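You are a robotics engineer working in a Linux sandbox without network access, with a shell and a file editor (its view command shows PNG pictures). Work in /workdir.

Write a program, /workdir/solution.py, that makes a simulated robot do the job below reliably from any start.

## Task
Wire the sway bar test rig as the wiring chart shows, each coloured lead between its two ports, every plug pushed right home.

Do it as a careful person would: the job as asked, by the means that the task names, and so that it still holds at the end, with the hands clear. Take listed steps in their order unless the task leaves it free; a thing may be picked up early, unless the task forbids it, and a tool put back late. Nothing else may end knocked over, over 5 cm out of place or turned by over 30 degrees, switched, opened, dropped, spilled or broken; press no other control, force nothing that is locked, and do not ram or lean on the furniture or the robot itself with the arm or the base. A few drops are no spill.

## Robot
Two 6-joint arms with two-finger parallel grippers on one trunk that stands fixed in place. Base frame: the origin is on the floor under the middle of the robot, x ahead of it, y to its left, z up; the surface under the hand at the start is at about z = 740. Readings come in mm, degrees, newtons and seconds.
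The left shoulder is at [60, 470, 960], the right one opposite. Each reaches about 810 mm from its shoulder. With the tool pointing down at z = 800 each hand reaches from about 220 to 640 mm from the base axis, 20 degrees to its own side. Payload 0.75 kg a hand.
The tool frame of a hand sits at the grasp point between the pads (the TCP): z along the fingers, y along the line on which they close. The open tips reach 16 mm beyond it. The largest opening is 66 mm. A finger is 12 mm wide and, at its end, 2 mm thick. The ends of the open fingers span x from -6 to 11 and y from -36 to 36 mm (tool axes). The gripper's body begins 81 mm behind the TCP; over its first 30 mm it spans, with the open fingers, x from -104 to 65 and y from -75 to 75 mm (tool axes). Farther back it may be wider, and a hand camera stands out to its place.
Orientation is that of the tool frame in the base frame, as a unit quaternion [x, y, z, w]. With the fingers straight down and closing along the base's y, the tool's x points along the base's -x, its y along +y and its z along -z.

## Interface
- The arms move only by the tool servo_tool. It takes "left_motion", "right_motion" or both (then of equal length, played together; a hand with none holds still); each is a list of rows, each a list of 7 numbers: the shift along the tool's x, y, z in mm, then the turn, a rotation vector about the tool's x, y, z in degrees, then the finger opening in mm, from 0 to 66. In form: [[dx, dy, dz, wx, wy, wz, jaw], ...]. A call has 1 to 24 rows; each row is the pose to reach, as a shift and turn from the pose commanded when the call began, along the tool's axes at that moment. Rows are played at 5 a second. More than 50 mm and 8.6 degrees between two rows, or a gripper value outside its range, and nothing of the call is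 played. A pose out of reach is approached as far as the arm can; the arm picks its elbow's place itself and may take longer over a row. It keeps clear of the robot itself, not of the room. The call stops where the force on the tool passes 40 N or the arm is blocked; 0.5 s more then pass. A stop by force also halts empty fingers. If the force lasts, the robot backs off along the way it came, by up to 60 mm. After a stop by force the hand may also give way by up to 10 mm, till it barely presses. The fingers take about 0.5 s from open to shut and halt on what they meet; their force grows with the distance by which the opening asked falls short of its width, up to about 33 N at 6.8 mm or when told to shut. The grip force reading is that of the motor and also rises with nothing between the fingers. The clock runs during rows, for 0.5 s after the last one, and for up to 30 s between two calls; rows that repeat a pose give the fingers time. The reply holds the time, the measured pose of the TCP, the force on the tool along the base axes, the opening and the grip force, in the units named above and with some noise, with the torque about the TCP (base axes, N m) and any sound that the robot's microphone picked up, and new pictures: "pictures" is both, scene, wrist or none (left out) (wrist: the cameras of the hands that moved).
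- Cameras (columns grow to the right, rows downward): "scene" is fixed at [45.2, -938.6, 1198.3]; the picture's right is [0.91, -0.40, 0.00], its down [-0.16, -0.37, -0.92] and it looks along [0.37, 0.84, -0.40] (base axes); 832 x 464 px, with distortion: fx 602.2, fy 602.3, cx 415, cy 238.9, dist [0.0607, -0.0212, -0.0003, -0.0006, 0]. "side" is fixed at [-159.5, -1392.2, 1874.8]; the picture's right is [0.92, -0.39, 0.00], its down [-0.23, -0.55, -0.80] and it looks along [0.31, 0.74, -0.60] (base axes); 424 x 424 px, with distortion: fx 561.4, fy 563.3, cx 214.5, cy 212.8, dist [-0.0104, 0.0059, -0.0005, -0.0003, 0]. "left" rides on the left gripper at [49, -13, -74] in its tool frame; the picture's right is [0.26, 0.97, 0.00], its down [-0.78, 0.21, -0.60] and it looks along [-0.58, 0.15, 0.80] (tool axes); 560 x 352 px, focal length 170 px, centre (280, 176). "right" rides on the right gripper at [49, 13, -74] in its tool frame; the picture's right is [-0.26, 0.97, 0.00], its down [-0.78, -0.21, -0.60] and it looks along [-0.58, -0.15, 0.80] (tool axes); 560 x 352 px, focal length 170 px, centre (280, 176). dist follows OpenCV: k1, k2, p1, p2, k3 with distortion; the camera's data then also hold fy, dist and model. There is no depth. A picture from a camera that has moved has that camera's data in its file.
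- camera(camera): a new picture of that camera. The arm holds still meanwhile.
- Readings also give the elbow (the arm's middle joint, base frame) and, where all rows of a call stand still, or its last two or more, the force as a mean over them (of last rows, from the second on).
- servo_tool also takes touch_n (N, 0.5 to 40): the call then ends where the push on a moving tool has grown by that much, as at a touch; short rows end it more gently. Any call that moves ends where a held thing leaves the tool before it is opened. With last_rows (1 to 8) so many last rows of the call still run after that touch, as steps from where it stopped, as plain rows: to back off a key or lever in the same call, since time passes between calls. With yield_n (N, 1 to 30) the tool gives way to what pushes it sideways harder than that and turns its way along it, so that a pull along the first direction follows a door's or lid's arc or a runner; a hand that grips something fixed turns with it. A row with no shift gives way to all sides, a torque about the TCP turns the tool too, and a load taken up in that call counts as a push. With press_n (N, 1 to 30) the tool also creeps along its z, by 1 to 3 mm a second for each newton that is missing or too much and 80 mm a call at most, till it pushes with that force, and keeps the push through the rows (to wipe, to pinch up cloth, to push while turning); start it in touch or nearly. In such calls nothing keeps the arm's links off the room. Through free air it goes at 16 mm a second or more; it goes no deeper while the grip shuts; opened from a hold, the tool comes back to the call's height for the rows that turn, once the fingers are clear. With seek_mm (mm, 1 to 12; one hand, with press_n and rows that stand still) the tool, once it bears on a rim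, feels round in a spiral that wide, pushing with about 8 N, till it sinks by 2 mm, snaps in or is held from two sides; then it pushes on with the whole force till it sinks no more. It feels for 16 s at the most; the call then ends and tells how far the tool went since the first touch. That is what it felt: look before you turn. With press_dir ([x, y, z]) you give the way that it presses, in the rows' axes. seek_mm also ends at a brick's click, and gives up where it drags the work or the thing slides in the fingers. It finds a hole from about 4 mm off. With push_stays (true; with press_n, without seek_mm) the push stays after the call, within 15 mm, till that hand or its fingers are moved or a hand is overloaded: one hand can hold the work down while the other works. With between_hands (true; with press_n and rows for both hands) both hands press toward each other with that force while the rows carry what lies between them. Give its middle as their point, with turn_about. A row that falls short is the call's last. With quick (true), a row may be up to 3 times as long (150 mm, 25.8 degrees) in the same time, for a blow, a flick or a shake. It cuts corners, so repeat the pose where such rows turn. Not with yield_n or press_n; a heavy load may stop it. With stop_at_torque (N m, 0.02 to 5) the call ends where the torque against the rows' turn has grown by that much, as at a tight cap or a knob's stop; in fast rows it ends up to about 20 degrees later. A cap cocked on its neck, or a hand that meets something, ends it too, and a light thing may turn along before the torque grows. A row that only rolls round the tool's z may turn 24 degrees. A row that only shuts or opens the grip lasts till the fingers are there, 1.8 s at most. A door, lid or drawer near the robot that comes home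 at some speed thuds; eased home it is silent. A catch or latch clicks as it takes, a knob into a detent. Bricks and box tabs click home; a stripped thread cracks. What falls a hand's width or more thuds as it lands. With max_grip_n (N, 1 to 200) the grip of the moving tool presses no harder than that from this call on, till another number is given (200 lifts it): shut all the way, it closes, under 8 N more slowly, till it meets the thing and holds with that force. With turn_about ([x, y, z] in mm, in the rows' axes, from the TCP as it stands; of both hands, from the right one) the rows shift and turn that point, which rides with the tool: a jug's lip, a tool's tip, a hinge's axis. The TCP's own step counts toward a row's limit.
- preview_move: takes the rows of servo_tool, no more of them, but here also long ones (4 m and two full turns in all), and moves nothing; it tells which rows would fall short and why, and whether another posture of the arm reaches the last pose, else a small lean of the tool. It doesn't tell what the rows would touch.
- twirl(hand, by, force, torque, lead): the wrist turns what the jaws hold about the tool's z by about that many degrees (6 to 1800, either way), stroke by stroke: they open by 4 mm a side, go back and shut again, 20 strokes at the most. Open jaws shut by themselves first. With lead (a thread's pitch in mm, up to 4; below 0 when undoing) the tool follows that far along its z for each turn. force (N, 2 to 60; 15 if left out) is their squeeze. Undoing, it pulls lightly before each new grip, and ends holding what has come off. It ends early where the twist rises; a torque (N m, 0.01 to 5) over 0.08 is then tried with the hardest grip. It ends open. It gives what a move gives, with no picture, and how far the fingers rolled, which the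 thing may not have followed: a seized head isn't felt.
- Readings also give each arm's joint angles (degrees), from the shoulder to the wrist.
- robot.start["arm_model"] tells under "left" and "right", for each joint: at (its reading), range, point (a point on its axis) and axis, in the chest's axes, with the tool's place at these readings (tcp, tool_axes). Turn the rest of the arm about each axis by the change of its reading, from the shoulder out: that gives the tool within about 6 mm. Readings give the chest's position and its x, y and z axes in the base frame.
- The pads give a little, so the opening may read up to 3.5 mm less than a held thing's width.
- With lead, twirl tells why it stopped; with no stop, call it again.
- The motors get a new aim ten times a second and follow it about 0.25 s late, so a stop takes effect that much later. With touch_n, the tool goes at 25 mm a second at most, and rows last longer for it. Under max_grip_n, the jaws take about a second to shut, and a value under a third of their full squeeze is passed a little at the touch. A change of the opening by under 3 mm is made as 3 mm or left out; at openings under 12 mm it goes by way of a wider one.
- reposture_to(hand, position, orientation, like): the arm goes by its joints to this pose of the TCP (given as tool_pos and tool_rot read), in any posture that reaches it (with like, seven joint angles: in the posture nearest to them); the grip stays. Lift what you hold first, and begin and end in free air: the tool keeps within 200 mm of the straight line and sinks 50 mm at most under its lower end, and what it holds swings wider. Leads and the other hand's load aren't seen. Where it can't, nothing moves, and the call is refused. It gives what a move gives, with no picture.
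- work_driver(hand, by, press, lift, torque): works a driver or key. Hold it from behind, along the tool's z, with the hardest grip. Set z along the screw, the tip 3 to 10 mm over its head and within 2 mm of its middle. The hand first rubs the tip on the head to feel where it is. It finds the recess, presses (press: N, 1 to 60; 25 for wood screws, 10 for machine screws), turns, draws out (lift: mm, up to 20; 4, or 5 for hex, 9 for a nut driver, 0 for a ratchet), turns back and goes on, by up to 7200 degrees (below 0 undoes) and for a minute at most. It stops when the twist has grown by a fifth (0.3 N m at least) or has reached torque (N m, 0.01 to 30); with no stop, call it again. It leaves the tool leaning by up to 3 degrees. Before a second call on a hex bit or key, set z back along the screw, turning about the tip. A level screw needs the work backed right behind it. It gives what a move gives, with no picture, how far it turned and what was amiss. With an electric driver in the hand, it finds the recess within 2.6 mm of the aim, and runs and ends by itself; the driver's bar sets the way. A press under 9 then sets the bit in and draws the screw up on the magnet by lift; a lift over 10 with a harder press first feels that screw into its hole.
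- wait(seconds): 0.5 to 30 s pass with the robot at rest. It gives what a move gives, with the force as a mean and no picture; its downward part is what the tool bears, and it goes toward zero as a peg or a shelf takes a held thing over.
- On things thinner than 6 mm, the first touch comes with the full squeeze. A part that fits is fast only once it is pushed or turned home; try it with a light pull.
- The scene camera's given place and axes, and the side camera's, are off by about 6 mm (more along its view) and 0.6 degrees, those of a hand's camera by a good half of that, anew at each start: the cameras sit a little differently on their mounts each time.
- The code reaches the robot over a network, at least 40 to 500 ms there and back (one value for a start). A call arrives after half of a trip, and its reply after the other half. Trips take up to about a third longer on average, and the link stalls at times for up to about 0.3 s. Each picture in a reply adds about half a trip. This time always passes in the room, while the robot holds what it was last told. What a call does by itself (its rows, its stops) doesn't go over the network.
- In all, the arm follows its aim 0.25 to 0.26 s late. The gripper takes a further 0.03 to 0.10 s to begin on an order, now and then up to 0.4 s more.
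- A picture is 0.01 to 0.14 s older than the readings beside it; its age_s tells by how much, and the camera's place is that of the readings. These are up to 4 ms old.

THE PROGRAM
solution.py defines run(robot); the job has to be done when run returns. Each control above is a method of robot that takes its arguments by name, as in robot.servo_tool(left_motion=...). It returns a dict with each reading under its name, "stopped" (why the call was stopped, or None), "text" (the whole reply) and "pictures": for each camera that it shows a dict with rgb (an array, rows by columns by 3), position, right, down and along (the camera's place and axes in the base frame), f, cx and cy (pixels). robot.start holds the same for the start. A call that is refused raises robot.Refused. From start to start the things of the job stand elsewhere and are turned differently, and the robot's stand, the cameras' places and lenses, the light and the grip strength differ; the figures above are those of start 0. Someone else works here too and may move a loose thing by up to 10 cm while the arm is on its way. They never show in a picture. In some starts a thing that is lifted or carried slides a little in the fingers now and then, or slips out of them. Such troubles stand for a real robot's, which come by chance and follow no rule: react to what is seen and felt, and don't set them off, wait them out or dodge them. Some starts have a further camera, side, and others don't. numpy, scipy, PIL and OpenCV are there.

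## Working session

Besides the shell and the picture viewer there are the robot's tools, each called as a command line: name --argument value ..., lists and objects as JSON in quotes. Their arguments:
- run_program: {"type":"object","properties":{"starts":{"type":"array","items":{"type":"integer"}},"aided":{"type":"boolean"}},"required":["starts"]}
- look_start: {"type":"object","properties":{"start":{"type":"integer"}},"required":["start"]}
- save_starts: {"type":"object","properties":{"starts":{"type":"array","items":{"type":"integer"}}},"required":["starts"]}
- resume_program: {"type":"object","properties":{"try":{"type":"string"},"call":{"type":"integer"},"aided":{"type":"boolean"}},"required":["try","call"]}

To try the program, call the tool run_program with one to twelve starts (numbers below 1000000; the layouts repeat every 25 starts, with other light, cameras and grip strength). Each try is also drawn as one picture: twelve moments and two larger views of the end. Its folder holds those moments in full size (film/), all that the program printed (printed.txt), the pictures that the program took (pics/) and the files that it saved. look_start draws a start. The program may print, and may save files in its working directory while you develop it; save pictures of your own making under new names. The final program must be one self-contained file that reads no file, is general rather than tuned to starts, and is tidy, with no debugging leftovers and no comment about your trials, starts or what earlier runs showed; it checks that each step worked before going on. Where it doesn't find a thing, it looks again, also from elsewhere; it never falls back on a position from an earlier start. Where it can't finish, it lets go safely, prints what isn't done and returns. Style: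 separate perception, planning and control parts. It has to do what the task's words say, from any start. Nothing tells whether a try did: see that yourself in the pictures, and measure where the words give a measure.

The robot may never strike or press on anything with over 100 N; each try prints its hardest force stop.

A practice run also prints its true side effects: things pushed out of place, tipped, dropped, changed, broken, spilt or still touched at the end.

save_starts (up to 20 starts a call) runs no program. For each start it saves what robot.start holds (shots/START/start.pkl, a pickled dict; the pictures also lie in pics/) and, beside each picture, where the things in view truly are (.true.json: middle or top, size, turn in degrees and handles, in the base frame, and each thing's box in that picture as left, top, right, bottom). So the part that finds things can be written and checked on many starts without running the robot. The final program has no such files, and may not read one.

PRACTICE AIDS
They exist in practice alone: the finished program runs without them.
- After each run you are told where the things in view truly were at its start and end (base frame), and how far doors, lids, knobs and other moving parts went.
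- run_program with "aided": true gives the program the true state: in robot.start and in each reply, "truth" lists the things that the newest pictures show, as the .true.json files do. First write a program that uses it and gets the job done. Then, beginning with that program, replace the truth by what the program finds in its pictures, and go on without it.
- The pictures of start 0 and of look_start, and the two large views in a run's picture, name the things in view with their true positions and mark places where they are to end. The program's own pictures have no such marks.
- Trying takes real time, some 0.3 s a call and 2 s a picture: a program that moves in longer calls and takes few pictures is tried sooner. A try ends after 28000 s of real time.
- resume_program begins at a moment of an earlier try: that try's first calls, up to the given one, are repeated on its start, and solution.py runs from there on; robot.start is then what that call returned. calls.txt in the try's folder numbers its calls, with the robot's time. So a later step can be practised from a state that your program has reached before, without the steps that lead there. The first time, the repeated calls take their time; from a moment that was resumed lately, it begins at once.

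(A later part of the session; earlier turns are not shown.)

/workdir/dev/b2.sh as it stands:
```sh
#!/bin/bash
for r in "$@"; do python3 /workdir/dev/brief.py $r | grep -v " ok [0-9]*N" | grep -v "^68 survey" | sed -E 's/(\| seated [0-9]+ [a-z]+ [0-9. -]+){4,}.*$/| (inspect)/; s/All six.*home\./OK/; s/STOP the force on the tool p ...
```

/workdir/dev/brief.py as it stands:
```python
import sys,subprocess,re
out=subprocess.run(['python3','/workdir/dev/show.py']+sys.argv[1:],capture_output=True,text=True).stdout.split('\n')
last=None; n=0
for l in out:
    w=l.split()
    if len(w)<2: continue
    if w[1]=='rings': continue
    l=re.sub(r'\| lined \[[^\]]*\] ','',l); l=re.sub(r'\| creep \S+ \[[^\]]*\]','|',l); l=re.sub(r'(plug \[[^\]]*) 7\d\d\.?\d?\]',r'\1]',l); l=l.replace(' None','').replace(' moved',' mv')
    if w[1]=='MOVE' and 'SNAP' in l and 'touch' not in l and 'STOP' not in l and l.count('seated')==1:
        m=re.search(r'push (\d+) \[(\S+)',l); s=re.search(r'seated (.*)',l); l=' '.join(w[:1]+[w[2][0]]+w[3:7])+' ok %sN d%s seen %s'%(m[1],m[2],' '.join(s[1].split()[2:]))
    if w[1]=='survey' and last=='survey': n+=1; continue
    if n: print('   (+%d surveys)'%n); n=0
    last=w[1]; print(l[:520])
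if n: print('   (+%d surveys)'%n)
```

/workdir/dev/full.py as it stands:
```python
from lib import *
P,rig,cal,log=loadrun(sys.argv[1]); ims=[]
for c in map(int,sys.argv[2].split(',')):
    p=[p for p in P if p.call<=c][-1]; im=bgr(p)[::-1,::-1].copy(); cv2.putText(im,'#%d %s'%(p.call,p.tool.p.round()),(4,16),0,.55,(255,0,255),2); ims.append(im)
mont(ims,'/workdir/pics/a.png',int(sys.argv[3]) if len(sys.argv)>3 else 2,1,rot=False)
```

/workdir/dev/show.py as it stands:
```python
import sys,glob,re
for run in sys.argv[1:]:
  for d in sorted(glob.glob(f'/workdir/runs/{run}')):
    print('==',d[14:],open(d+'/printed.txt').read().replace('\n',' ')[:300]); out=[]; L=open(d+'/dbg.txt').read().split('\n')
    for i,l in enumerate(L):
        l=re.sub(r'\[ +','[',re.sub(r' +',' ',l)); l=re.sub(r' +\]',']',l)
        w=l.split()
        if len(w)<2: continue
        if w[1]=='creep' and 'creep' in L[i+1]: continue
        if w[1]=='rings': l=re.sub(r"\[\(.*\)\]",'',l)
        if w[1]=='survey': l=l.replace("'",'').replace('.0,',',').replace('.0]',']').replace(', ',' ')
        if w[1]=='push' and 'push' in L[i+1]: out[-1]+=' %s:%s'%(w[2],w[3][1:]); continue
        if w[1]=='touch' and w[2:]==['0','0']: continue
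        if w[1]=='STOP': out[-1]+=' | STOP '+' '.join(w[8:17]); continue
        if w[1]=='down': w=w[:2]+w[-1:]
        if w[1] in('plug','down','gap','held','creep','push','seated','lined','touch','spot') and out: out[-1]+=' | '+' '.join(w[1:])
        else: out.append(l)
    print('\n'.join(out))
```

run_program --starts '[75,77,78,79,80,81,82,83,84,85,86,101]'

```text
start 75: the program ran to its end; ended at 953 s after 519 calls; force stops 0; side effects: none; picture: runs/022_start75/film.png
truly, at the start (base frame, mm): red test lead middle [307.0, 10.0, 743.0]; red plug middle [414.0, 90.0, 747.0], turned -65.0 degrees; red plug middle [437.0, 38.0, 747.0], turned -65.0 degrees; yellow test lead middle [324.0, 208.0, 743.0]; yellow plug middle [450.0, 249.0, 747.0], turned -84.0 degrees; yellow plug middle [456.0, 193.0, 747.0], turned -84.0 degrees; black test lead middle [353.0, -103.0, 744.0]; black plug middle [489.0, -122.0, 747.0], turned -109.0 degrees; black plug middle [460.0, -171.0, 747.0], turned -108.0 degrees; white test lead middle [291.0, -89.0, 744.0]; white plug middle [405.0, -30.0, 747.0], turned -72.0 degrees; white plug middle [426.0, -79.0, 747.0], turned -83.0 degrees; blue test lead middle [406.0, -517.0, 743.0]; blue plug middle [511.0, -435.0, 747.0], turned -64.0 degrees; blue plug middle [535.0, -486.0, 747.0], turned -64.0 degrees; green test lead middle [364.0, -349.0, 743.0]
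truly, at the end (base frame, mm): red test lead middle [401.0, 139.0, 757.0]; red plug middle [528.0, 200.0, 776.0], turned -90.0 degrees; red plug middle [528.0, 75.0, 776.0], turned -90.0 degrees; yellow test lead middle [464.0, -11.0, 764.0]; yellow plug middle [528.0, 155.0, 776.0], turned -89.0 degrees; yellow plug middle [528.0, -140.0, 776.0], turned -90.0 degrees; black test lead middle [406.0, -102.0, 754.0]; black plug middle [528.0, -15.0, 776.0], turned -90.0 degrees; black plug middle [528.0, -185.0, 776.0], turned -90.0 degrees; white test lead middle [419.0, -99.0, 756.0]; white plug middle [528.0, 30.0, 776.0], turned -90.0 degrees; white plug middle [528.0, -230.0, 776.0], turned -90.0 degrees; blue test lead middle [402.0, -334.0, 757.0]; blue plug middle [528.0, -275.0, 776.0], turned -90.0 degrees; blue plug middle [528.0, -400.0, 776.0], turned -91.0 degrees; green test lead middle [427.0, -207.0, 759.0]
All six leads are wired as the chart shows, and all twelve plugs have snapped home.
calls 520 clock 953.1 real 1271 setbacks 0

start 77: the program ran to its end; ended at 1526 s after 833 calls; force stops 0; side effects: none; picture: runs/022_start77/film.png
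truly, at the start (base frame, mm): red test lead middle [320.0, 57.0, 744.0]; red plug middle [443.0, 119.0, 747.0], turned -74.0 degrees; red plug middle [447.0, 66.0, 747.0], turned -73.0 degrees; yellow test lead middle [333.0, 138.0, 743.0]; yellow plug middle [434.0, 223.0, 747.0], turned -61.0 degrees; yellow plug middle [462.0, 175.0, 747.0], turned -61.0 degrees; black test lead middle [345.0, -65.0, 744.0]; black plug middle [464.0, -121.0, 747.0], turned -127.0 degrees; black plug middle [432.0, -166.0, 747.0], turned -128.0 degrees; white test lead middle [295.0, -9.0, 744.0]; white plug middle [417.0, 11.0, 747.0], turned -94.0 degrees; white plug middle [431.0, -21.0, 747.0], turned -88.0 degrees; blue test lead middle [347.0, -435.0, 743.0]; blue plug middle [477.0, -409.0, 747.0], turned -91.0 degrees; blue plug middle [476.0, -465.0, 747.0], turned -91.0 degrees; green test lead middle [385.0, -318.0, 743.0]
truly, at the end (base frame, mm): red test lead middle [398.0, 109.0, 752.0]; red plug middle [528.0, 200.0, 776.0], turned -90.0 degrees; red plug middle [495.0, -29.0, 750.0], turned -128.0 degrees; yellow test lead middle [437.0, -4.0, 766.0]; yellow plug middle [528.0, -140.0, 776.0], turned -90.0 degrees; yellow plug middle [528.0, 155.0, 776.0], turned -90.0 degrees; black test lead middle [407.0, -103.0, 754.0]; black plug middle [528.0, -15.0, 776.0], turned -89.0 degrees; black plug middle [528.0, -185.0, 776.0], turned -90.0 degrees; white test lead middle [420.0, -101.0, 754.0]; white plug middle [528.0, 30.0, 776.0], turned -90.0 degrees; white plug middle [528.0, -230.0, 776.0], turned -90.0 degrees; blue test lead middle [402.0, -334.0, 757.0]; blue plug middle [528.0, -275.0, 776.0], turned -90.0 degrees; blue plug middle [528.0, -400.0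, 776.0], turned -90.0 degrees; green test lead middle [426.0, -202.0, 764.0]
Not done: the red plug is missing from port 3 from the left.
calls 834 clock 1525.9 real 2012 setbacks 4

start 78: the program ran to its end; ended at 1060 s after 623 calls; force stops 0; side effects: none; picture: runs/022_start78/film.png
truly, at the start (base frame, mm): red test lead middle [360.0, 6.0, 743.0]; red plug middle [465.0, 86.0, 747.0], turned -65.0 degrees; red plug middle [489.0, 36.0, 747.0], turned -65.0 degrees; yellow test lead middle [368.0, 304.0, 743.0]; yellow plug middle [501.0, 293.0, 747.0], turned -107.0 degrees; yellow plug middle [484.0, 239.0, 747.0], turned -107.0 degrees; black test lead middle [359.0, -123.0, 744.0]; black plug middle [487.0, -160.0, 747.0], turned -118.0 degrees; black plug middle [459.0, -209.0, 747.0], turned -118.0 degrees; white test lead middle [331.0, -90.0, 743.0]; white plug middle [452.0, -38.0, 747.0], turned -78.0 degrees; white plug middle [464.0, -90.0, 747.0], turned -80.0 degrees; blue test lead middle [371.0, -357.0, 744.0]; blue plug middle [494.0, -408.0, 747.0], turned -121.0 degrees; blue plug middle [462.0, -454.0, 747.0], turned -127.0 degrees; green test lead middle [365.0, -371.0, 745.0]
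truly, at the end (base frame, mm): red test lead middle [401.0, 140.0, 757.0]; red plug middle [528.0, 200.0, 776.0], turned -90.0 degrees; red plug middle [528.0, 75.0, 776.0], turned -90.0 degrees; yellow test lead middle [443.0, 8.0, 768.0]; yellow plug middle [528.0, -140.0, 776.0], turned -91.0 degrees; yellow plug middle [528.0, 155.0, 776.0], turned -89.0 degrees; black test lead middle [405.0, -97.0, 756.0]; black plug middle [528.0, -15.0, 776.0], turned -90.0 degrees; black plug middle [528.0, -185.0, 776.0], turned -90.0 degrees; white test lead middle [419.0, -100.0, 756.0]; white plug middle [528.0, 30.0, 776.0], turned -89.0 degrees; white plug middle [528.0, -230.0, 776.0], turned -90.0 degrees; blue test lead middle [414.0, -301.0, 757.0]; blue plug middle [528.0, -275.0, 776.0], turned -90.0 degrees; blue plug middle [528.0, -400.0, 776.0], turned -90.0 degrees; green test lead middle [430.0, -205.0, 759.0]
All six leads are wired as the chart shows, and all twelve plugs have snapped home.
calls 624 clock 1059.5 real 1459 setbacks 0

start 79: the program ran to its end; ended at 1114 s after 610 calls; force stops 0; side effects: none; picture: runs/022_start79/film.png
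truly, at the start (base frame, mm): red test lead middle [287.0, 100.0, 743.0]; red plug middle [424.0, 114.0, 747.0], turned -94.0 degrees; red plug middle [409.0, 71.0, 747.0], turned -89.0 degrees; yellow test lead middle [282.0, 197.0, 743.0]; yellow plug middle [408.0, 238.0, 747.0], turned -84.0 degrees; yellow plug middle [414.0, 182.0, 747.0], turned -84.0 degrees; black test lead middle [347.0, -104.0, 743.0]; black plug middle [477.0, -132.0, 747.0], turned -114.0 degrees; black plug middle [454.0, -183.0, 747.0], turned -114.0 degrees; white test lead middle [296.0, 22.0, 743.0]; white plug middle [426.0, -4.0, 747.0], turned -112.0 degrees; white plug middle [405.0, -52.0, 747.0], turned -116.0 degrees; blue test lead middle [318.0, -409.0, 743.0]; blue plug middle [449.0, -388.0, 747.0], turned -93.0 degrees; blue plug middle [446.0, -444.0, 747.0], turned -93.0 degrees; green test lead middle [305.0, -286.0, 743.0]
truly, at the end (base frame, mm): red test lead middle [401.0, 138.0, 756.0]; red plug middle [528.0, 200.0, 776.0], turned -90.0 degrees; red plug middle [528.0, 75.0, 776.0], turned -90.0 degrees; yellow test lead middle [375.0, 73.0, 754.0]; yellow plug middle [528.0, 155.0, 776.0], turned -90.0 degrees; yellow plug middle [351.0, 13.0, 751.0], turned -137.0 degrees; black test lead middle [406.0, -102.0, 754.0]; black plug middle [528.0, -15.0, 776.0], turned -90.0 degrees; black plug middle [528.0, -185.0, 776.0], turned -90.0 degrees; white test lead middle [418.0, -99.0, 758.0]; white plug middle [528.0, 30.0, 776.0], turned -90.0 degrees; white plug middle [528.0, -230.0, 776.0], turned -90.0 degrees; blue test lead middle [402.0, -334.0, 757.0]; blue plug middle [528.0, -275.0, 776.0], turned -90.0 degrees; blue plug middle [528.0, -400.0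, 776.0], turned -90.0 degrees; green test lead middle [426.0, -207.0, 759.0]
Not done: the yellow plug is missing from port 7 from the left.
calls 611 clock 1113.8 real 1241 setbacks 0

start 80: the program ran to its end; ended at 1369 s after 694 calls; force stops 0; side effects: none; picture: runs/022_start80/film.png
truly, at the start (base frame, mm): red test lead middle [291.0, 151.0, 744.0]; red plug middle [426.0, 123.0, 747.0], turned -112.0 degrees; red plug middle [394.0, 75.0, 747.0], turned -112.0 degrees; yellow test lead middle [268.0, 132.0, 744.0]; yellow plug middle [371.0, 224.0, 747.0], turned -57.0 degrees; yellow plug middle [391.0, 168.0, 747.0], turned -60.0 degrees; black test lead middle [335.0, -92.0, 743.0]; black plug middle [457.0, -144.0, 747.0], turned -121.0 degrees; black plug middle [425.0, -190.0, 747.0], turned -127.0 degrees; white test lead middle [282.0, -17.0, 744.0]; white plug middle [416.0, 2.0, 747.0], turned -97.0 degrees; white plug middle [406.0, -61.0, 747.0], turned -93.0 degrees; blue test lead middle [269.0, -368.0, 743.0]; blue plug middle [402.0, -385.0, 747.0], turned -112.0 degrees; blue plug middle [381.0, -436.0, 747.0], turned -112.0 degrees; green test lead middle [295.0, -275.0, 743.0]
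truly, at the end (base frame, mm): red test lead middle [402.0, 138.0, 757.0]; red plug middle [528.0, 200.0, 776.0], turned -90.0 degrees; red plug middle [528.0, 75.0, 776.0], turned -90.0 degrees; yellow test lead middle [382.0, 82.0, 752.0]; yellow plug middle [528.0, 155.0, 776.0], turned -90.0 degrees; yellow plug middle [347.0, 36.0, 753.0], turned -157.0 degrees; black test lead middle [406.0, -98.0, 755.0]; black plug middle [528.0, -15.0, 776.0], turned -90.0 degrees; black plug middle [528.0, -185.0, 776.0], turned -90.0 degrees; white test lead middle [449.0, -107.0, 765.0]; white plug middle [528.0, 30.0, 776.0], turned -90.0 degrees; white plug middle [528.0, -230.0, 776.0], turned -90.0 degrees; blue test lead middle [402.0, -340.0, 758.0]; blue plug middle [528.0, -275.0, 776.0], turned -90.0 degrees; blue plug middle [528.0, -400.0, 776.0], turned -90.0 degrees; green test lead middle [449.0, -207.0, 766.0]
Not done: the yellow plug is missing from port 7 from the left.
calls 695 clock 1368.9 real 1629 setbacks 2

start 81: the program ran to its end; ended at 1247 s after 666 calls; force stops 1, the hardest at 40 N; side effects: none; picture: runs/022_start81/film.png
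truly, at the start (base frame, mm): red test lead middle [321.0, 58.0, 744.0]; red plug middle [451.0, 92.0, 747.0], turned -87.0 degrees; red plug middle [450.0, 36.0, 747.0], turned -90.0 degrees; yellow test lead middle [321.0, 234.0, 743.0]; yellow plug middle [451.0, 206.0, 747.0], turned -114.0 degrees; yellow plug middle [428.0, 155.0, 747.0], turned -114.0 degrees; black test lead middle [333.0, -218.0, 743.0]; black plug middle [449.0, -153.0, 747.0], turned -73.0 degrees; black plug middle [466.0, -207.0, 747.0], turned -73.0 degrees; white test lead middle [299.0, -9.0, 744.0]; white plug middle [424.0, -3.0, 747.0], turned -101.0 degrees; white plug middle [429.0, -54.0, 747.0], turned -98.0 degrees; blue test lead middle [328.0, -510.0, 743.0]; blue plug middle [420.0, -415.0, 747.0], turned -56.0 degrees; blue plug middle [451.0, -461.0, 747.0], turned -56.0 degrees; green test lead middle [367.0, -353.0, 743.0]
truly, at the end (base frame, mm): red test lead middle [413.0, 102.0, 755.0]; red plug middle [528.0, 200.0, 776.0], turned -90.0 degrees; red plug middle [528.0, 75.0, 776.0], turned -90.0 degrees; yellow test lead middle [439.0, -3.0, 767.0]; yellow plug middle [528.0, -140.0, 776.0], turned -90.0 degrees; yellow plug middle [528.0, 155.0, 776.0], turned -90.0 degrees; black test lead middle [406.0, -101.0, 755.0]; black plug middle [528.0, -15.0, 776.0], turned -90.0 degrees; black plug middle [528.0, -185.0, 776.0], turned -90.0 degrees; white test lead middle [419.0, -101.0, 757.0]; white plug middle [528.0, 30.0, 776.0], turned -89.0 degrees; white plug middle [528.0, -230.0, 776.0], turned -90.0 degrees; blue test lead middle [401.0, -334.0, 757.0]; blue plug middle [528.0, -275.0, 776.0], turned -90.0 degrees; blue plug middle [528.0, -400.0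, 776.0], turned -90.0 degrees; green test lead middle [426.0, -201.0, 764.0]
All six leads are wired as the chart shows, and all twelve plugs have snapped home.
calls 667 clock 1246.7 real 1575 setbacks 5

start 82: the program ran to its end; ended at 1337 s after 689 calls; force stops 0; side effects: none; picture: runs/022_start82/film.png
truly, at the start (base frame, mm): red test lead middle [364.0, 108.0, 743.0]; red plug middle [495.0, 131.0, 747.0], turned -92.0 degrees; red plug middle [493.0, 75.0, 747.0], turned -92.0 degrees; yellow test lead middle [369.0, 246.0, 743.0]; yellow plug middle [496.0, 285.0, 747.0], turned -85.0 degrees; yellow plug middle [501.0, 229.0, 747.0], turned -85.0 degrees; black test lead middle [319.0, -170.0, 758.0]; black plug middle [449.0, -164.0, 747.0], turned -174.0 degrees; black plug middle [438.0, -221.0, 747.0], turned -63.0 degrees; white test lead middle [329.0, -106.0, 743.0]; white plug middle [443.0, -40.0, 747.0], turned -74.0 degrees; white plug middle [462.0, -94.0, 747.0], turned -76.0 degrees; blue test lead middle [351.0, -456.0, 743.0]; blue plug middle [468.0, -393.0, 747.0], turned -74.0 degrees; blue plug middle [483.0, -447.0, 747.0], turned -74.0 degrees; green test lead middle [374.0, -342.0, 743.0]
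truly, at the end (base frame, mm): red test lead middle [401.0, 134.0, 757.0]; red plug middle [528.0, 200.0, 776.0], turned -90.0 degrees; red plug middle [528.0, 75.0, 776.0], turned -90.0 degrees; yellow test lead middle [372.0, 77.0, 753.0]; yellow plug middle [528.0, 155.0, 776.0], turned -90.0 degrees; yellow plug middle [353.0, 12.0, 751.0], turned -131.0 degrees; black test lead middle [406.0, -97.0, 755.0]; black plug middle [528.0, -15.0, 776.0], turned -90.0 degrees; black plug middle [528.0, -185.0, 776.0], turned -90.0 degrees; white test lead middle [418.0, -100.0, 757.0]; white plug middle [528.0, 30.0, 776.0], turned -89.0 degrees; white plug middle [528.0, -230.0, 776.0], turned -90.0 degrees; blue test lead middle [402.0, -335.0, 757.0]; blue plug middle [528.0, -275.0, 776.0], turned -90.0 degrees; blue plug middle [528.0, -400.0, 776.0], turned -90.0 degrees; green test lead middle [427.0, -207.0, 759.0]
Not done: the yellow plug is missing from port 7 from the left.
calls 690 clock 1336.5 real 1472 setbacks 0

start 83: the program ran to its end; ended at 1187 s after 617 calls; force stops 0; side effects: none; picture: runs/022_start83/film.png
truly, at the start (base frame, mm): red test lead middle [378.0, 170.0, 744.0]; red plug middle [506.0, 127.0, 747.0], turned -121.0 degrees; red plug middle [469.0, 75.0, 747.0], turned -120.0 degrees; yellow test lead middle [359.0, 188.0, 744.0]; yellow plug middle [470.0, 256.0, 747.0], turned -76.0 degrees; yellow plug middle [494.0, 203.0, 747.0], turned -70.0 degrees; black test lead middle [339.0, -185.0, 743.0]; black plug middle [448.0, -109.0, 747.0], turned -67.0 degrees; black plug middle [470.0, -161.0, 747.0], turned -67.0 degrees; white test lead middle [339.0, -52.0, 743.0]; white plug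 middle [452.0, 17.0, 747.0], turned -71.0 degrees; white plug middle [470.0, -36.0, 747.0], turned -71.0 degrees; blue test lead middle [270.0, -432.0, 744.0]; blue plug middle [382.0, -364.0, 747.0], turned -75.0 degrees; blue plug middle [408.0, -434.0, 747.0], turned -80.0 degrees; green test lead middle [344.0, -382.0, 743.0]
truly, at the end (base frame, mm): red test lead middle [403.0, 130.0, 755.0]; red plug middle [528.0, 200.0, 776.0], turned -90.0 degrees; red plug middle [528.0, 75.0, 776.0], turned -90.0 degrees; yellow test lead middle [449.0, 0.0, 768.0]; yellow plug middle [528.0, 155.0, 776.0], turned -89.0 degrees; yellow plug middle [528.0, -140.0, 776.0], turned -90.0 degrees; black test lead middle [407.0, -102.0, 753.0]; black plug middle [528.0, -15.0, 776.0], turned -90.0 degrees; black plug middle [528.0, -185.0, 776.0], turned -90.0 degrees; white test lead middle [418.0, -99.0, 757.0]; white plug middle [528.0, 30.0, 776.0], turned -90.0 degrees; white plug middle [528.0, -230.0, 776.0], turned -90.0 degrees; blue test lead middle [413.0, -334.0, 758.0]; blue plug middle [528.0, -400.0, 776.0], turned -90.0 degrees; blue plug middle [528.0, -275.0, 776.0], turned -90.0 degrees; green test lead middle [427.0, -207.0, 758.0]
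All six leads are wired as the chart shows, and all twelve plugs have snapped home.
calls 618 clock 1186.6 real 1448 setbacks 0

start 84: the program ran to its end; ended at 1116 s after 597 calls; force stops 0; side effects: none; picture: runs/022_start84/film.png
truly, at the start (base frame, mm): red test lead middle [376.0, 113.0, 743.0]; red plug middle [505.0, 83.0, 747.0], turned -115.0 degrees; red plug middle [481.0, 32.0, 747.0], turned -117.0 degrees; yellow test lead middle [320.0, 209.0, 743.0]; yellow plug middle [461.0, 188.0, 747.0], turned -107.0 degrees; yellow plug middle [428.0, 168.0, 747.0], turned -92.0 degrees; black test lead middle [371.0, -179.0, 743.0]; black plug middle [501.0, -153.0, 747.0], turned -91.0 degrees; black plug middle [500.0, -209.0, 747.0], turned -91.0 degrees; white test lead middle [372.0, -19.0, 743.0]; white plug middle [505.0, -26.0, 747.0], turned -105.0 degrees; white plug middle [490.0, -80.0, 747.0], turned -106.0 degrees; blue test lead middle [336.0, -452.0, 744.0]; blue plug middle [463.0, -411.0, 747.0], turned -83.0 degrees; blue plug middle [467.0, -467.0, 747.0], turned -87.0 degrees; green test lead middle [329.0, -372.0, 743.0]
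truly, at the end (base frame, mm): red test lead middle [401.0, 139.0, 757.0]; red plug middle [528.0, 200.0, 776.0], turned -90.0 degrees; red plug middle [528.0, 75.0, 776.0], turned -90.0 degrees; yellow test lead middle [436.0, 1.0, 766.0]; yellow plug middle [528.0, -140.0, 776.0], turned -90.0 degrees; yellow plug middle [528.0, 155.0, 776.0], turned -90.0 degrees; black test lead middle [405.0, -97.0, 755.0]; black plug middle [528.0, -15.0, 776.0], turned -90.0 degrees; black plug middle [528.0, -185.0, 776.0], turned -90.0 degrees; white test lead middle [418.0, -100.0, 757.0]; white plug middle [528.0, 30.0, 776.0], turned -89.0 degrees; white plug middle [528.0, -230.0, 776.0], turned -90.0 degrees; blue test lead middle [402.0, -335.0, 758.0]; blue plug middle [528.0, -275.0, 776.0], turned -90.0 degrees; blue plug middle [528.0, -400.0, 776.0], turned -90.0 degrees; green test lead middle [427.0, -199.0, 764.0]
All six leads are wired as the chart shows, and all twelve plugs have snapped home.
calls 598 clock 1116.3 real 1328 setbacks 0

start 85: the program ran to its end; ended at 896 s after 507 calls; force stops 0; side effects: none; picture: runs/022_start85/film.png
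truly, at the start (base frame, mm): red test lead middle [322.0, 40.0, 743.0]; red plug middle [432.0, 114.0, 747.0], turned -68.0 degrees; red plug middle [453.0, 62.0, 747.0], turned -68.0 degrees; yellow test lead middle [314.0, 291.0, 743.0]; yellow plug middle [443.0, 260.0, 747.0], turned -116.0 degrees; yellow plug middle [419.0, 210.0, 747.0], turned -116.0 degrees; black test lead middle [290.0, -113.0, 743.0]; black plug middle [420.0, -136.0, 747.0], turned -115.0 degrees; black plug middle [398.0, -190.0, 747.0], turned -111.0 degrees; white test lead middle [383.0, -139.0, 744.0]; white plug middle [497.0, -71.0, 747.0], turned -72.0 degrees; white plug middle [513.0, -124.0, 747.0], turned -71.0 degrees; blue test lead middle [375.0, -529.0, 743.0]; blue plug middle [466.0, -431.0, 747.0], turned -55.0 degrees; blue plug middle [498.0, -477.0, 747.0], turned -55.0 degrees; green test lead middle [359.0, -293.0, 743.0]
truly, at the end (base frame, mm): red test lead middle [401.0, 138.0, 758.0]; red plug middle [528.0, 200.0, 776.0], turned -90.0 degrees; red plug middle [528.0, 75.0, 776.0], turned -90.0 degrees; yellow test lead middle [439.0, 9.0, 767.0]; yellow plug middle [528.0, -140.0, 776.0], turned -91.0 degrees; yellow plug middle [528.0, 155.0, 776.0], turned -90.0 degrees; black test lead middle [406.0, -97.0, 756.0]; black plug middle [528.0, -15.0, 776.0], turned -90.0 degrees; black plug middle [528.0, -185.0, 776.0], turned -90.0 degrees; white test lead middle [418.0, -100.0, 757.0]; white plug middle [528.0, 30.0, 776.0], turned -90.0 degrees; white plug middle [528.0, -230.0, 776.0], turned -90.0 degrees; blue test lead middle [402.0, -334.0, 757.0]; blue plug middle [528.0, -275.0, 776.0], turned -90.0 degrees; blue plug middle [528.0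, -400.0, 776.0], turned -91.0 degrees; green test lead middle [426.0, -207.0, 760.0]
All six leads are wired as the chart shows, and all twelve plugs have snapped home.
calls 508 clock 895.8 real 1193 setbacks 0

start 86: the program ran to its end; ended at 1117 s after 558 calls; force stops 0; side effects: none; picture: runs/022_start86/film.png
truly, at the start (base frame, mm): red test lead middle [378.0, 42.0, 744.0]; red plug middle [502.0, 81.0, 747.0], turned -87.0 degrees; red plug middle [505.0, 25.0, 747.0], turned -87.0 degrees; yellow test lead middle [298.0, 105.0, 743.0]; yellow plug middle [428.0, 131.0, 747.0], turned -90.0 degrees; yellow plug middle [428.0, 75.0, 747.0], turned -90.0 degrees; black test lead middle [324.0, -92.0, 743.0]; black plug middle [446.0, -144.0, 747.0], turned -125.0 degrees; black plug middle [414.0, -190.0, 747.0], turned -125.0 degrees; white test lead middle [284.0, 20.0, 743.0]; white plug middle [417.0, 19.0, 747.0], turned -102.0 degrees; white plug middle [405.0, -36.0, 747.0], turned -102.0 degrees; blue test lead middle [403.0, -484.0, 743.0]; blue plug middle [508.0, -403.0, 747.0], turned -65.0 degrees; blue plug middle [532.0, -453.0, 747.0], turned -65.0 degrees; green test lead middle [310.0, -310.0, 743.0]
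truly, at the end (base frame, mm): red test lead middle [428.0, 92.0, 755.0]; red plug middle [528.0, 200.0, 776.0], turned -90.0 degrees; red plug middle [528.0, 75.0, 776.0], turned -90.0 degrees; yellow test lead middle [464.0, 1.0, 766.0]; yellow plug middle [528.0, 155.0, 776.0], turned -89.0 degrees; yellow plug middle [528.0, -140.0, 776.0], turned -90.0 degrees; black test lead middle [406.0, -99.0, 754.0]; black plug middle [528.0, -15.0, 776.0], turned -90.0 degrees; black plug middle [528.0, -185.0, 776.0], turned -90.0 degrees; white test lead middle [455.0, -109.0, 770.0]; white plug middle [528.0, 30.0, 776.0], turned -90.0 degrees; white plug middle [528.0, -230.0, 776.0], turned -90.0 degrees; blue test lead middle [402.0, -335.0, 757.0]; blue plug middle [528.0, -275.0, 776.0], turned -90.0 degrees; blue plug middle [528.0, -400.0, 776.0], turned -90.0 degrees; green test lead middle [427.0, -207.0, 758.0]
All six leads are wired as the chart shows, and all twelve plugs have snapped home.
calls 559 clock 1116.6 real 1450 setbacks 0

start 101: the program ran to its end; ended at 1265 s after 689 calls; force stops 1, the hardest at 42 N; side effects: none; picture: runs/022_start101/film.png
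truly, at the start (base frame, mm): red test lead middle [291.0, 69.0, 743.0]; red plug middle [420.0, 103.0, 747.0], turned -87.0 degrees; red plug middle [422.0, 47.0, 747.0], turned -87.0 degrees; yellow test lead middle [395.0, 266.0, 743.0]; yellow plug middle [525.0, 293.0, 747.0], turned -90.0 degrees; yellow plug middle [525.0, 237.0, 747.0], turned -90.0 degrees; black test lead middle [354.0, -187.0, 743.0]; black plug middle [485.0, -165.0, 747.0], turned -93.0 degrees; black plug middle [483.0, -221.0, 747.0], turned -93.0 degrees; white test lead middle [292.0, -100.0, 743.0]; white plug middle [404.0, -29.0, 747.0], turned -70.0 degrees; white plug middle [423.0, -81.0, 747.0], turned -70.0 degrees; blue test lead middle [308.0, -380.0, 743.0]; blue plug middle [440.0, -385.0, 747.0], turned -104.0 degrees; blue plug middle [426.0, -439.0, 747.0], turned -104.0 degrees; green test lead middle [377.0, -309.0, 743.0]
truly, at the end (base frame, mm): red test lead middle [402.0, 134.0, 756.0]; red plug middle [528.0, 200.0, 776.0], turned -90.0 degrees; red plug middle [528.0, 75.0, 776.0], turned -90.0 degrees; yellow test lead middle [433.0, -11.0, 765.0]; yellow plug middle [528.0, 155.0, 776.0], turned -90.0 degrees; yellow plug middle [528.0, -140.0, 776.0], turned 90.0 degrees; black test lead middle [406.0, -102.0, 754.0]; black plug middle [528.0, -15.0, 776.0], turned -90.0 degrees; black plug middle [528.0, -185.0, 776.0], turned -90.0 degrees; white test lead middle [446.0, -104.0, 767.0]; white plug middle [528.0, 30.0, 776.0], turned -90.0 degrees; white plug middle [528.0, -230.0, 776.0], turned -90.0 degrees; blue test lead middle [402.0, -335.0, 757.0]; blue plug middle [528.0, -275.0, 776.0], turned -90.0 degrees; blue plug middle [528.0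, -400.0, 776.0], turned -90.0 degrees; green test lead middle [426.0, -205.0, 760.0]
All six leads are wired as the chart shows, and all twelve plugs have snapped home.
calls 690 clock 1264.5 real 1784 setbacks 1
```

```bash
cd /workdir; dev/b2.sh 022_start77 022_start79 022_start80 022_start82 | cut -c1-300
```

```text
== 022_start77 Not done: the red plug is missing from port 3 from the left. calls 834 clock 1525.9 real 2012 setbacks 4 
70 MOVE left yellow [438.5 221.] LAYOUT left 0.05 | plug [437.1 220.1] 28.72 mv [-1.7 -0.1] 0.94 grip [-4. 1.4] 26 0.00 | down 0.10 | gap 12.90 | spot [370.6 261. 747.6] 0.00
90 MOVE left yellow [465. 171.8] LAYOUT left 0.05 | plug [463.8 171.] 21.16 mv [-1.5 -0.3] 0.94 grip [-4. 1.4] 26 0.00 | down -0.10 | gap 12.90 | spot [350.6 196.8 747.6] 0.00
169 MOVE right green [506.5 -267.8] LAYOUT right 0.02 | plug [504.9 -268.] 10.85 mv [-1.7 0.1] 0.96 grip [-4. 1.4] 26 0.00 | down 0.80 | gap 12.90 | spot [380.6 -267.8 747.6] 0.00
189 MOVE right green [406.2 -224.5] LAYOUT right 0.03 | plug [405.3 -225.] 32.43 mv [-1. 0.1] 0.97 grip [-4. 0.3] 26 0.00 | down 0.33 | gap 12.90 | spot [380.6 -310. 747.6] 0.00
209 MOVE right white [433.8 -26.5] 8 1.25 | plug [433.5 -26.3] 4.43 mv [-0.3 0.3] 0.95 grip [-4. 1.4] 26 0.00 | down 0.60 | gap 12.90 | 5:0.5 | push 8 [0.8 -0.4 -4.3] | touch 0 3 | 5:4.6 8:10.2 10:12.4 12:13.3 14:14.2 14:17.9 16:20.6 | push 18 [21.5 0.1 -5.2] SNAP | seated 8 white 14.89 0.92 272.64
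250 MOVE left white [499.2 60.8] LAYOUT left 6.20 | plug [500.9 61.5] 9.54 mv [1.9 0.3] 0.92 grip [-22. 1.4] 15 3.13 LOOSE | down 1.54 | gap 6.80 | spot [310.6 130.8 747.6] 45.00
402 MOVE left yellow [364.8 280.7] LAYOUT right 2.54 | plug [364.2 280.] 57.52 mv [-0.9 0.1] 0.94 grip [-4. 1.4] 26 0.00 | down 0.36 | gap 12.90 | spot [350.6 -10. 747.6] -45.00
424 MOVE right yellow [358.3 -4.5] 6 0.83 | plug [358.8 -8.1] -72.25 mv [3.5 -0.6] 0.86 grip [-4. 4.3] 26 0.70 | down -0.27 | gap 12.90 | 5:7.4 8:10.2 10:13.6 | push 12 [18.3 0.2 -4.9] | seated 6 yellow 10.74 0.95 353.54
450 PRESS 6 FF 10 | down 1.16 | gap 12.90 10:15.5 | push 12 [16.1 0.3 -0.1] SNAP | seated 6 yellow 15.54 0.93 270.73
566 MOVE right blue [476.1 -469.] 11 0.03 | plug [475.5 -468.9] -25.02 mv [-0.5 -0.1] 0.95 grip [-4. 1.4] 26 0.08 | down -0.14 | gap 12.90 | 5:2.1 8:10.2 10:15.8 | push 12 [17. 0.2 0.1] SNAP | (inspect)
621 RING SHOWS 2 | seated 1 yellow 14.52 0.92 255.59 | seated 0 red 15.33 0.93 246.99
625 PRESS 2 FF None | down -0.94 | gap 0.00
631 SETBACK there is no plug in the socket
655 survey [(red [499 -25] -41 0.81)]
657 MOVE right red [498.3 -24.3] LAYOUT right 5.75 | plug [501.2 -27.1] -38.50 mv [4. -0.3] 0.87 grip [-33. 3.4] 15 3.21 LOOSE | down 4.63 | gap 1.90
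666 SETBACK the red plug was not gripped well
671 MOVE right red [499.7 -27.7] LAYOUT right 6.25 | plug [501.6 -29.5] -38.83 mv [2.6 -0.2] 0.83 grip [-33. 3.4] 15 2.97 LOOSE | down 3.93 | gap 1.90
680 SETBACK the red plug was not gripped well
685 MOVE right red [496.8 -30.8] LAYOUT right 6.70 | plug [497.7 -32.3] -41.59 mv [1.7 -0.5] 0.81 grip [-33. 3.4] 15 2.97 LOOSE | down 0.60 | gap 1.50
694 SETBACK the red plug was not gripped well
718 survey [(red [499 -32] -44 0.82)]
   (+4 surveys)
== 022_start79 Not done: the yellow plug is missing from port 7 from the left. calls 611 clock 1113.8 real 1241 setbacks 0 
70 MOVE left yellow [416.4 176.5] LAYOUT left 0.06 | plug [414.8 176.4] 5.31 mv [-1.6 0.] 0.94 grip [-4. 1.4] 26 0.00 | down 0.01 | gap 13.00 | spot [349.1 296.5 748.4] 0.00
306 MOVE left yellow [390.4 282.1] LAYOUT right 2.59 | plug [390. 281.7] 90.82 mv [-0.4 0.4] 0.94 grip [-4. 1.4] 26 0.00 | down 0.55 | gap 13.00 | spot [349.1 5. 748.4] -45.00
346 survey [(blue [445 -393] -3 0.99) (green [435 -277] -6 0.99) (green [428 -332] -6 0.98) (blue [442 -449] -4 0.98)]
497 survey []
   (+4 surveys)
== 022_start80 Not done: the yellow plug is missing from port 7 from the left. calls 695 clock 1368.9 real 1629 setbacks 2 
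70 MOVE left yellow [393.4 161.4] LAYOUT left 0.12 | plug [393.3 161.] 29.50 mv [-0.3 -0.2] 0.94 grip [-4. 1.4] 26 0.00 | down 0.86 | gap 12.80 | spot [320.5 271.4 748.4] 0.00
157 MOVE right green [420.9 -245.7] LAYOUT right 0.02 | plug [420.1 -245.6] 4.34 mv [-0.8 0.2] 0.95 grip [-4. 1.4] 26 0.00 | down 0.75 | gap 12.80 | spot [360.5 -335.7 752.4] -0.00
290 MOVE right black [427.2 -198.4] 7 0.89
292 SETBACK the black plug does not show from close by
357 MOVE left yellow [364.3 247.] LAYOUT right 2.63 | plug [364.7 246.7] 100.90 mv [-0.4 -0.3] 0.95 grip [-4. 1.4] 26 0.00 | down -0.11 | gap 12.80 | spot [350.5 5. 748.4] -45.00
380 MOVE right yellow [350. 21.5] 6 0.95 | plug [348.9 24.5] -43.90 mv [-2.9 1.3] 0.61 grip [-4. 4.3] 26 0.88 | down 1.48 | gap 18.40
387 SETBACK the yellow plug was not gripped well
447 survey [(green [489 -308] 32 0.86) (blue [400 -392] -21 0.84) (blue [378 -443] -24 0.83)]
568 survey []
   (+4 surveys)
652 PRESS 11 TF 15 | down -0.81 | gap 12.80 10:14.7 12:15.3 14:15.9 | push 14 [17.5 0.1 -0.4] | (inspect)
== 022_start82 Not done: the yellow plug is missing from port 7 from the left. calls 690 clock 1336.5 real 1472 setbacks 0 
70 MOVE left yellow [504.9 224.2] LAYOUT left 0.07 | plug [503.7 224.2] 4.66 mv [-1.2 0.1] 0.93 grip [-4. 1.4] 26 0.00 | down 0.48 | gap 12.70 | spot [361.3 334.2 752.6] -0.00
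157 MOVE right black [438.6 -224.5] LAYOUT right 0.19 | plug [437.6 -224.2] -20.87 mv [-1. -0.1] 0.86 grip [-4. 1.4] 26 0.06 | down 0.39 | gap 13.00 | spot [371.3 -254.5 748.6] 0.00
350 MOVE left yellow [402.1 286.4] LAYOUT right 2.57 | plug [401.9 286.6] 85.60 mv [0.1 0.2] 0.95 grip [-4. 1.4] 26 0.00 | down 0.46 | gap 12.70 | spot [351.3 5. 748.6] -45.00
390 survey [(blue [467 -397] 15 0.98) (blue [482 -451] 14 0.96) (green [486 -277] 20 0.94) (green [505 -329] 18 0.9)]
392 MOVE right green [505.5 -329.6] 10 0.41 | plug [504.4 -330.1] 18.34 mv [-1.2 -0.1] 0.95 grip [-4. 1.4] 26 0.00 | down 1.12 | gap 13.00 | 5:-0.2 8:2.8 | push 10 [5.7 -0.2 -1.1] | touch 0 3 | 5:0. 8:2.5 10:8.1 10:12. 12:16.2 | push 14 [16.6 -0.4 -1.3] SNAP | seated 10 green 14.74 0.94 276.41
441 MOVE right green [486.8 -277.1] 5 0.02 | plug [485.5 -277.2] 14.67 mv [-1.3 0.2] 0.95 grip [-4. 1.4] 26 0.00 | down 0.79 | gap 12.70 | 5:-0.7 | push 8 [-0.5 -4.3 -10.6] | touch 0 3 | 5:-0.4 8:8.3 10:11. 12:12.8 14:16.1 | push 14 [16.4 -0.2 -3.4] SNAP | seated 5 green 14.77 0.92 174.42
574 survey [(yellow [358 9] -59 0.69)]
   (+4 surveys)
```

```bash
cd /workdir; cat dev/pics.py dev/t9.py | head -50; python3 dev/full.py 022_start79 306 346 2>&1 | head -30; ls runs/022_start79/pics | sed -n 40,60p | tr '\n' ' '
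```

```text
from lib import *
# usage: pics.py out cols scale run:call,call ... (last picture at or before each call)
ims=[]
for a in sys.argv[3:]:
    run,calls=a.split(':'); P,rig,cal,log=loadrun(run)
    for c in map(int,calls.split(',')):
        p=[p for p in P if p.call<=c][-1]; im=bgr(p)[::-1,::-1][20:310,90:470]; im=cv2.resize(im,None,fx=float(sys.argv[2]),fy=float(sys.argv[2]),interpolation=cv2.INTER_CUBIC)
        cv2.putText(im,'%s #%d'%(run[4:],p.call),(4,16),0,.55,(255,0,255),2); ims.append(im)
mont(ims,'/workdir/pics/a.png',int(sys.argv[1]),1,rot=False)
from lib import *
# t9.py run colour calls : detections drawn
P,rig,cal,log=loadrun(sys.argv[1]); ims=[]
for c in map(int,sys.argv[3].split(',')):
    p=[p for p in P if p.call<=c][-1]; v=View(p,rig); f=find_plugs(v,sys.argv[2],rig)
    if not f: continue
    for im in (bgr(p),seg(v)):
        big=cv2.resize(im,None,fx=4,fy=4,interpolation=cv2.INTER_CUBIC)
        for q in f: draw(big,p,q.pose,4)
        k=np.rint(p.project(f[0].pose.p)).astype(int)*4+300; big=cv2.copyMakeBorder(big,300,300,300,300,0)[k[1]-150:k[1]+150,k[0]-150:k[0]+150].copy(); cv2.putText(big,str(p.call),(4,16),0,.55,(255,0,255),2); ims.append(big)
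mont(ims,'/workdir/pics/a.png',4,1,rot=False)
046_left.png 048_left.json 048_left.png 051_left.json 051_left.png 053_left.json 053_left.png 056_left.json 056_left.png 060_right.json 060_right.png 063_right.json 063_right.png 065_right.json 065_right.png 068_right.json 068_right.png 070_right.json 070_right.png 073_right.json 073_right.png 
```

```bash
cd /workdir; python3 dev/pics.py 3 1.3 022_start79:306,326,340 022_start80:357,380,392 022_start82:350,372,574
```

```text
(no output)
```

View /workdir/pics/a.png

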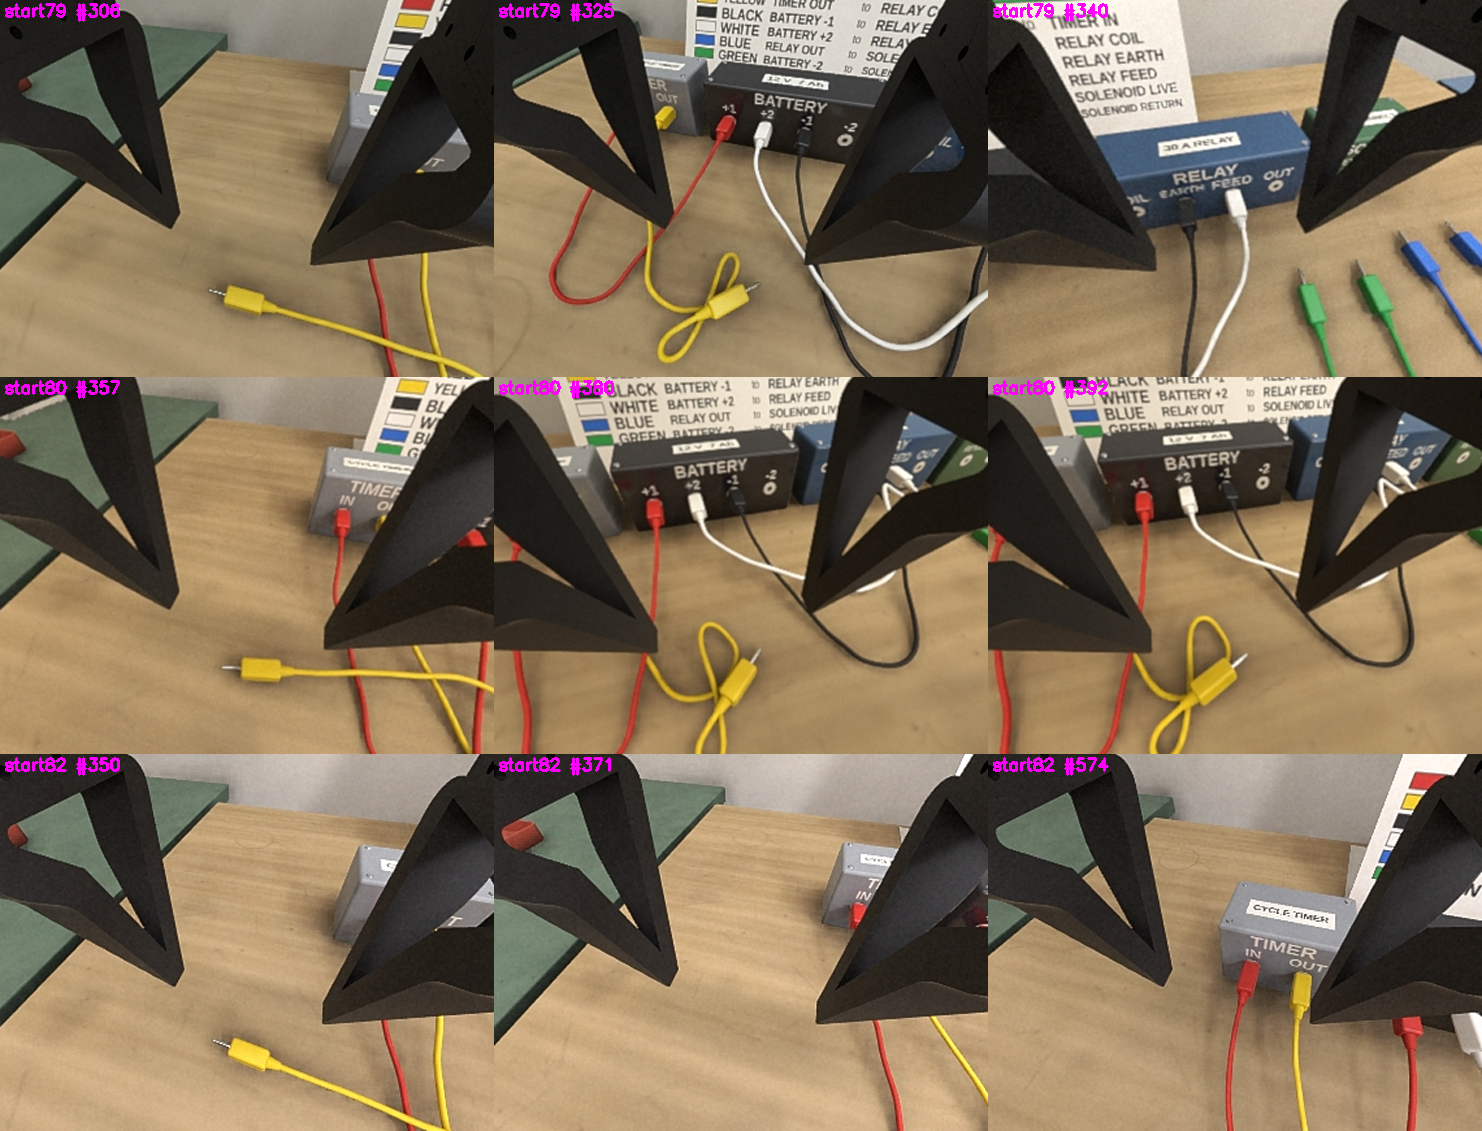

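```bash
cd /workdir; python3 dev/show.py 022_start77 | sed -n 5,16p | cut -c1-330; python3 dev/pics.py 3 1.3 022_start77:140,167,248,250,254,272,330,400,657
```

```text
68 survey [(yellow [439 221] 29 0.97) (red [449 64] 16 0.94) (yellow [465 172] 28 0.94) (red [445 117] 15 0.94) (green [506 -268] 9 0.9) (white [417 8] -5 0.9) (green [517 -323] 9 0.9) (white [430 -25] 0 0.86) (black [432 -166] -40 0.84) (black [465 -122] -38 0.84) (blue [476 -412] -3 0.84) (blue [475 -468] -2 0.84)]
70 MOVE left yellow [438.5 221.] None LAYOUT left 0.05 | plug [437.1 220.1 746.6] 28.72 moved [-1.7 -0.1] 0.94 grip [-4. 1.4] 26 0.00 | down 0.10 | gap 12.90 | spot [370.6 261. 747.6] 0.00
90 MOVE left yellow [465. 171.8] None LAYOUT left 0.05 | plug [463.8 171. 746.6] 21.16 moved [-1.5 -0.3] 0.94 grip [-4. 1.4] 26 0.00 | down -0.10 | gap 12.90 | spot [350.6 196.8 747.6] 0.00
110 MOVE left red [445.5 116.9] 0 None 0.67 | plug [444.6 116.3 746.6] 15.41 moved [-1. -0.4] 0.95 grip [-4. 1.4] 26 0.00 | down 0.91 | gap 12.90 | lined [-6.7 -0.2 -0.4] | creep 3 [-0.9 -1.4 -2.6] 5:-0.8 8:4.9 10:10.8 10:13.8 12:15.8 | push 14 [16.2 -0.2 -0.8] SNAP | seated 0 red 15.33 0.93 252.86
140 MOVE left red [451.8 60.4] 2 None 0.03 | plug [450.9 59.9 746.6] 21.04 moved [-1. -0.1] 0.94 grip [-4. 1.4] 26 0.00 | down 1.47 | gap 12.90 | lined [-5.3 0.6 -0.5] | creep -1 [-3.1 -1.5 -0.2] 5:3.8 8:10.5 10:15.2 | push 12 [16. 0. -0.1] SNAP | seated 2 red 13.66 0.87 183.20
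169 MOVE right green [506.5 -267.8] None LAYOUT right 0.02 | plug [504.9 -268. 746.6] 10.85 moved [-1.7 0.1] 0.96 grip [-4. 1.4] 26 0.00 | down 0.80 | gap 12.90 | spot [380.6 -267.8 747.6] 0.00
189 MOVE right green [406.2 -224.5] None LAYOUT right 0.03 | plug [405.3 -225. 746.6] 32.43 moved [-1. 0.1] 0.97 grip [-4. 0.3] 26 0.00 | down 0.33 | gap 12.90 | spot [380.6 -310. 747.6] 0.00
209 MOVE right white [433.8 -26.5] 8 None 1.25 | plug [433.5 -26.3 746.6] 4.43 moved [-0.3 0.3] 0.95 grip [-4. 1.4] 26 0.00 | down 0.60 | gap 12.90 | lined [-5.7 0.6 0.7] | creep -3 [-5.5 0.4 -1.4] 5:0.5 | push 8 [0.8 -0.4 -4.3] | touch 0 3 | lined [-6.1 0.4 0.2] | creep 3 [1.1 1.1 -1.] 5:4.6 8:10.2 10:12.4 12:13.3 14:14.2 14:17
250 MOVE left white [499.2 60.8] None LAYOUT left 6.20 | plug [500.9 61.5 746.6] 9.54 moved [1.9 0.3] 0.92 grip [-22. 1.4] 15 3.13 LOOSE | down 1.54 | gap 6.80 | spot [310.6 130.8 747.6] 45.00
270 MOVE left white [341.3 131.7] 3 None 0.34 | plug [340.2 131.6 746.6] 57.77 moved [-0.7 0.8] 0.92 grip [-4. 1.4] 26 0.00 | down 0.39 | gap 12.90 | lined [-6.8 1.7 -2.9] | lined [-5.4 0.7 0.9] | lined [-4.9 -0.5 -0.4] | creep -3 [-5.4 -1.2 -0.8] 5:2.8 8:9.2 10:11. 12:12.2 14:13.3 14:14.8 16:18.4 | push 18 [20. 0.6 -2.5] SNAP |
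308 MOVE right black [432.9 -168.5] 7 None 0.81 | plug [433.2 -168.5 746.6] -39.36 moved [0.3 0.2] 0.91 grip [-4. 1.4] 26 0.03 | down 0.00 | gap 12.90 | lined [-5.8 0.4 -0.7] | creep 3 [2.3 -0.1 -0.1] 5:6.4 8:11.5 10:13. 12:15.3 14:18.2 | push 14 [18.7 -0. -0.8] SNAP | seated 7 black 16.55 0.85 241.10
340 MOVE right black [506.6 -122.7] 4 None 0.39 | plug [505.9 -121.8 746.6] -20.75 moved [-0.9 0.6] 0.86 grip [-4. 1.4] 26 0.13 | down 0.03 | gap 12.90 | lined [-5.4 -2.6 -0.2] | lined [-6.4 0.1 0.1] | creep 3 [1.9 0.5 0.9] 5:9.2 10:16.1 | push 12 [16.7 0.3 0.3] SNAP | seated 4 black 16.07 0.80 31.53
```

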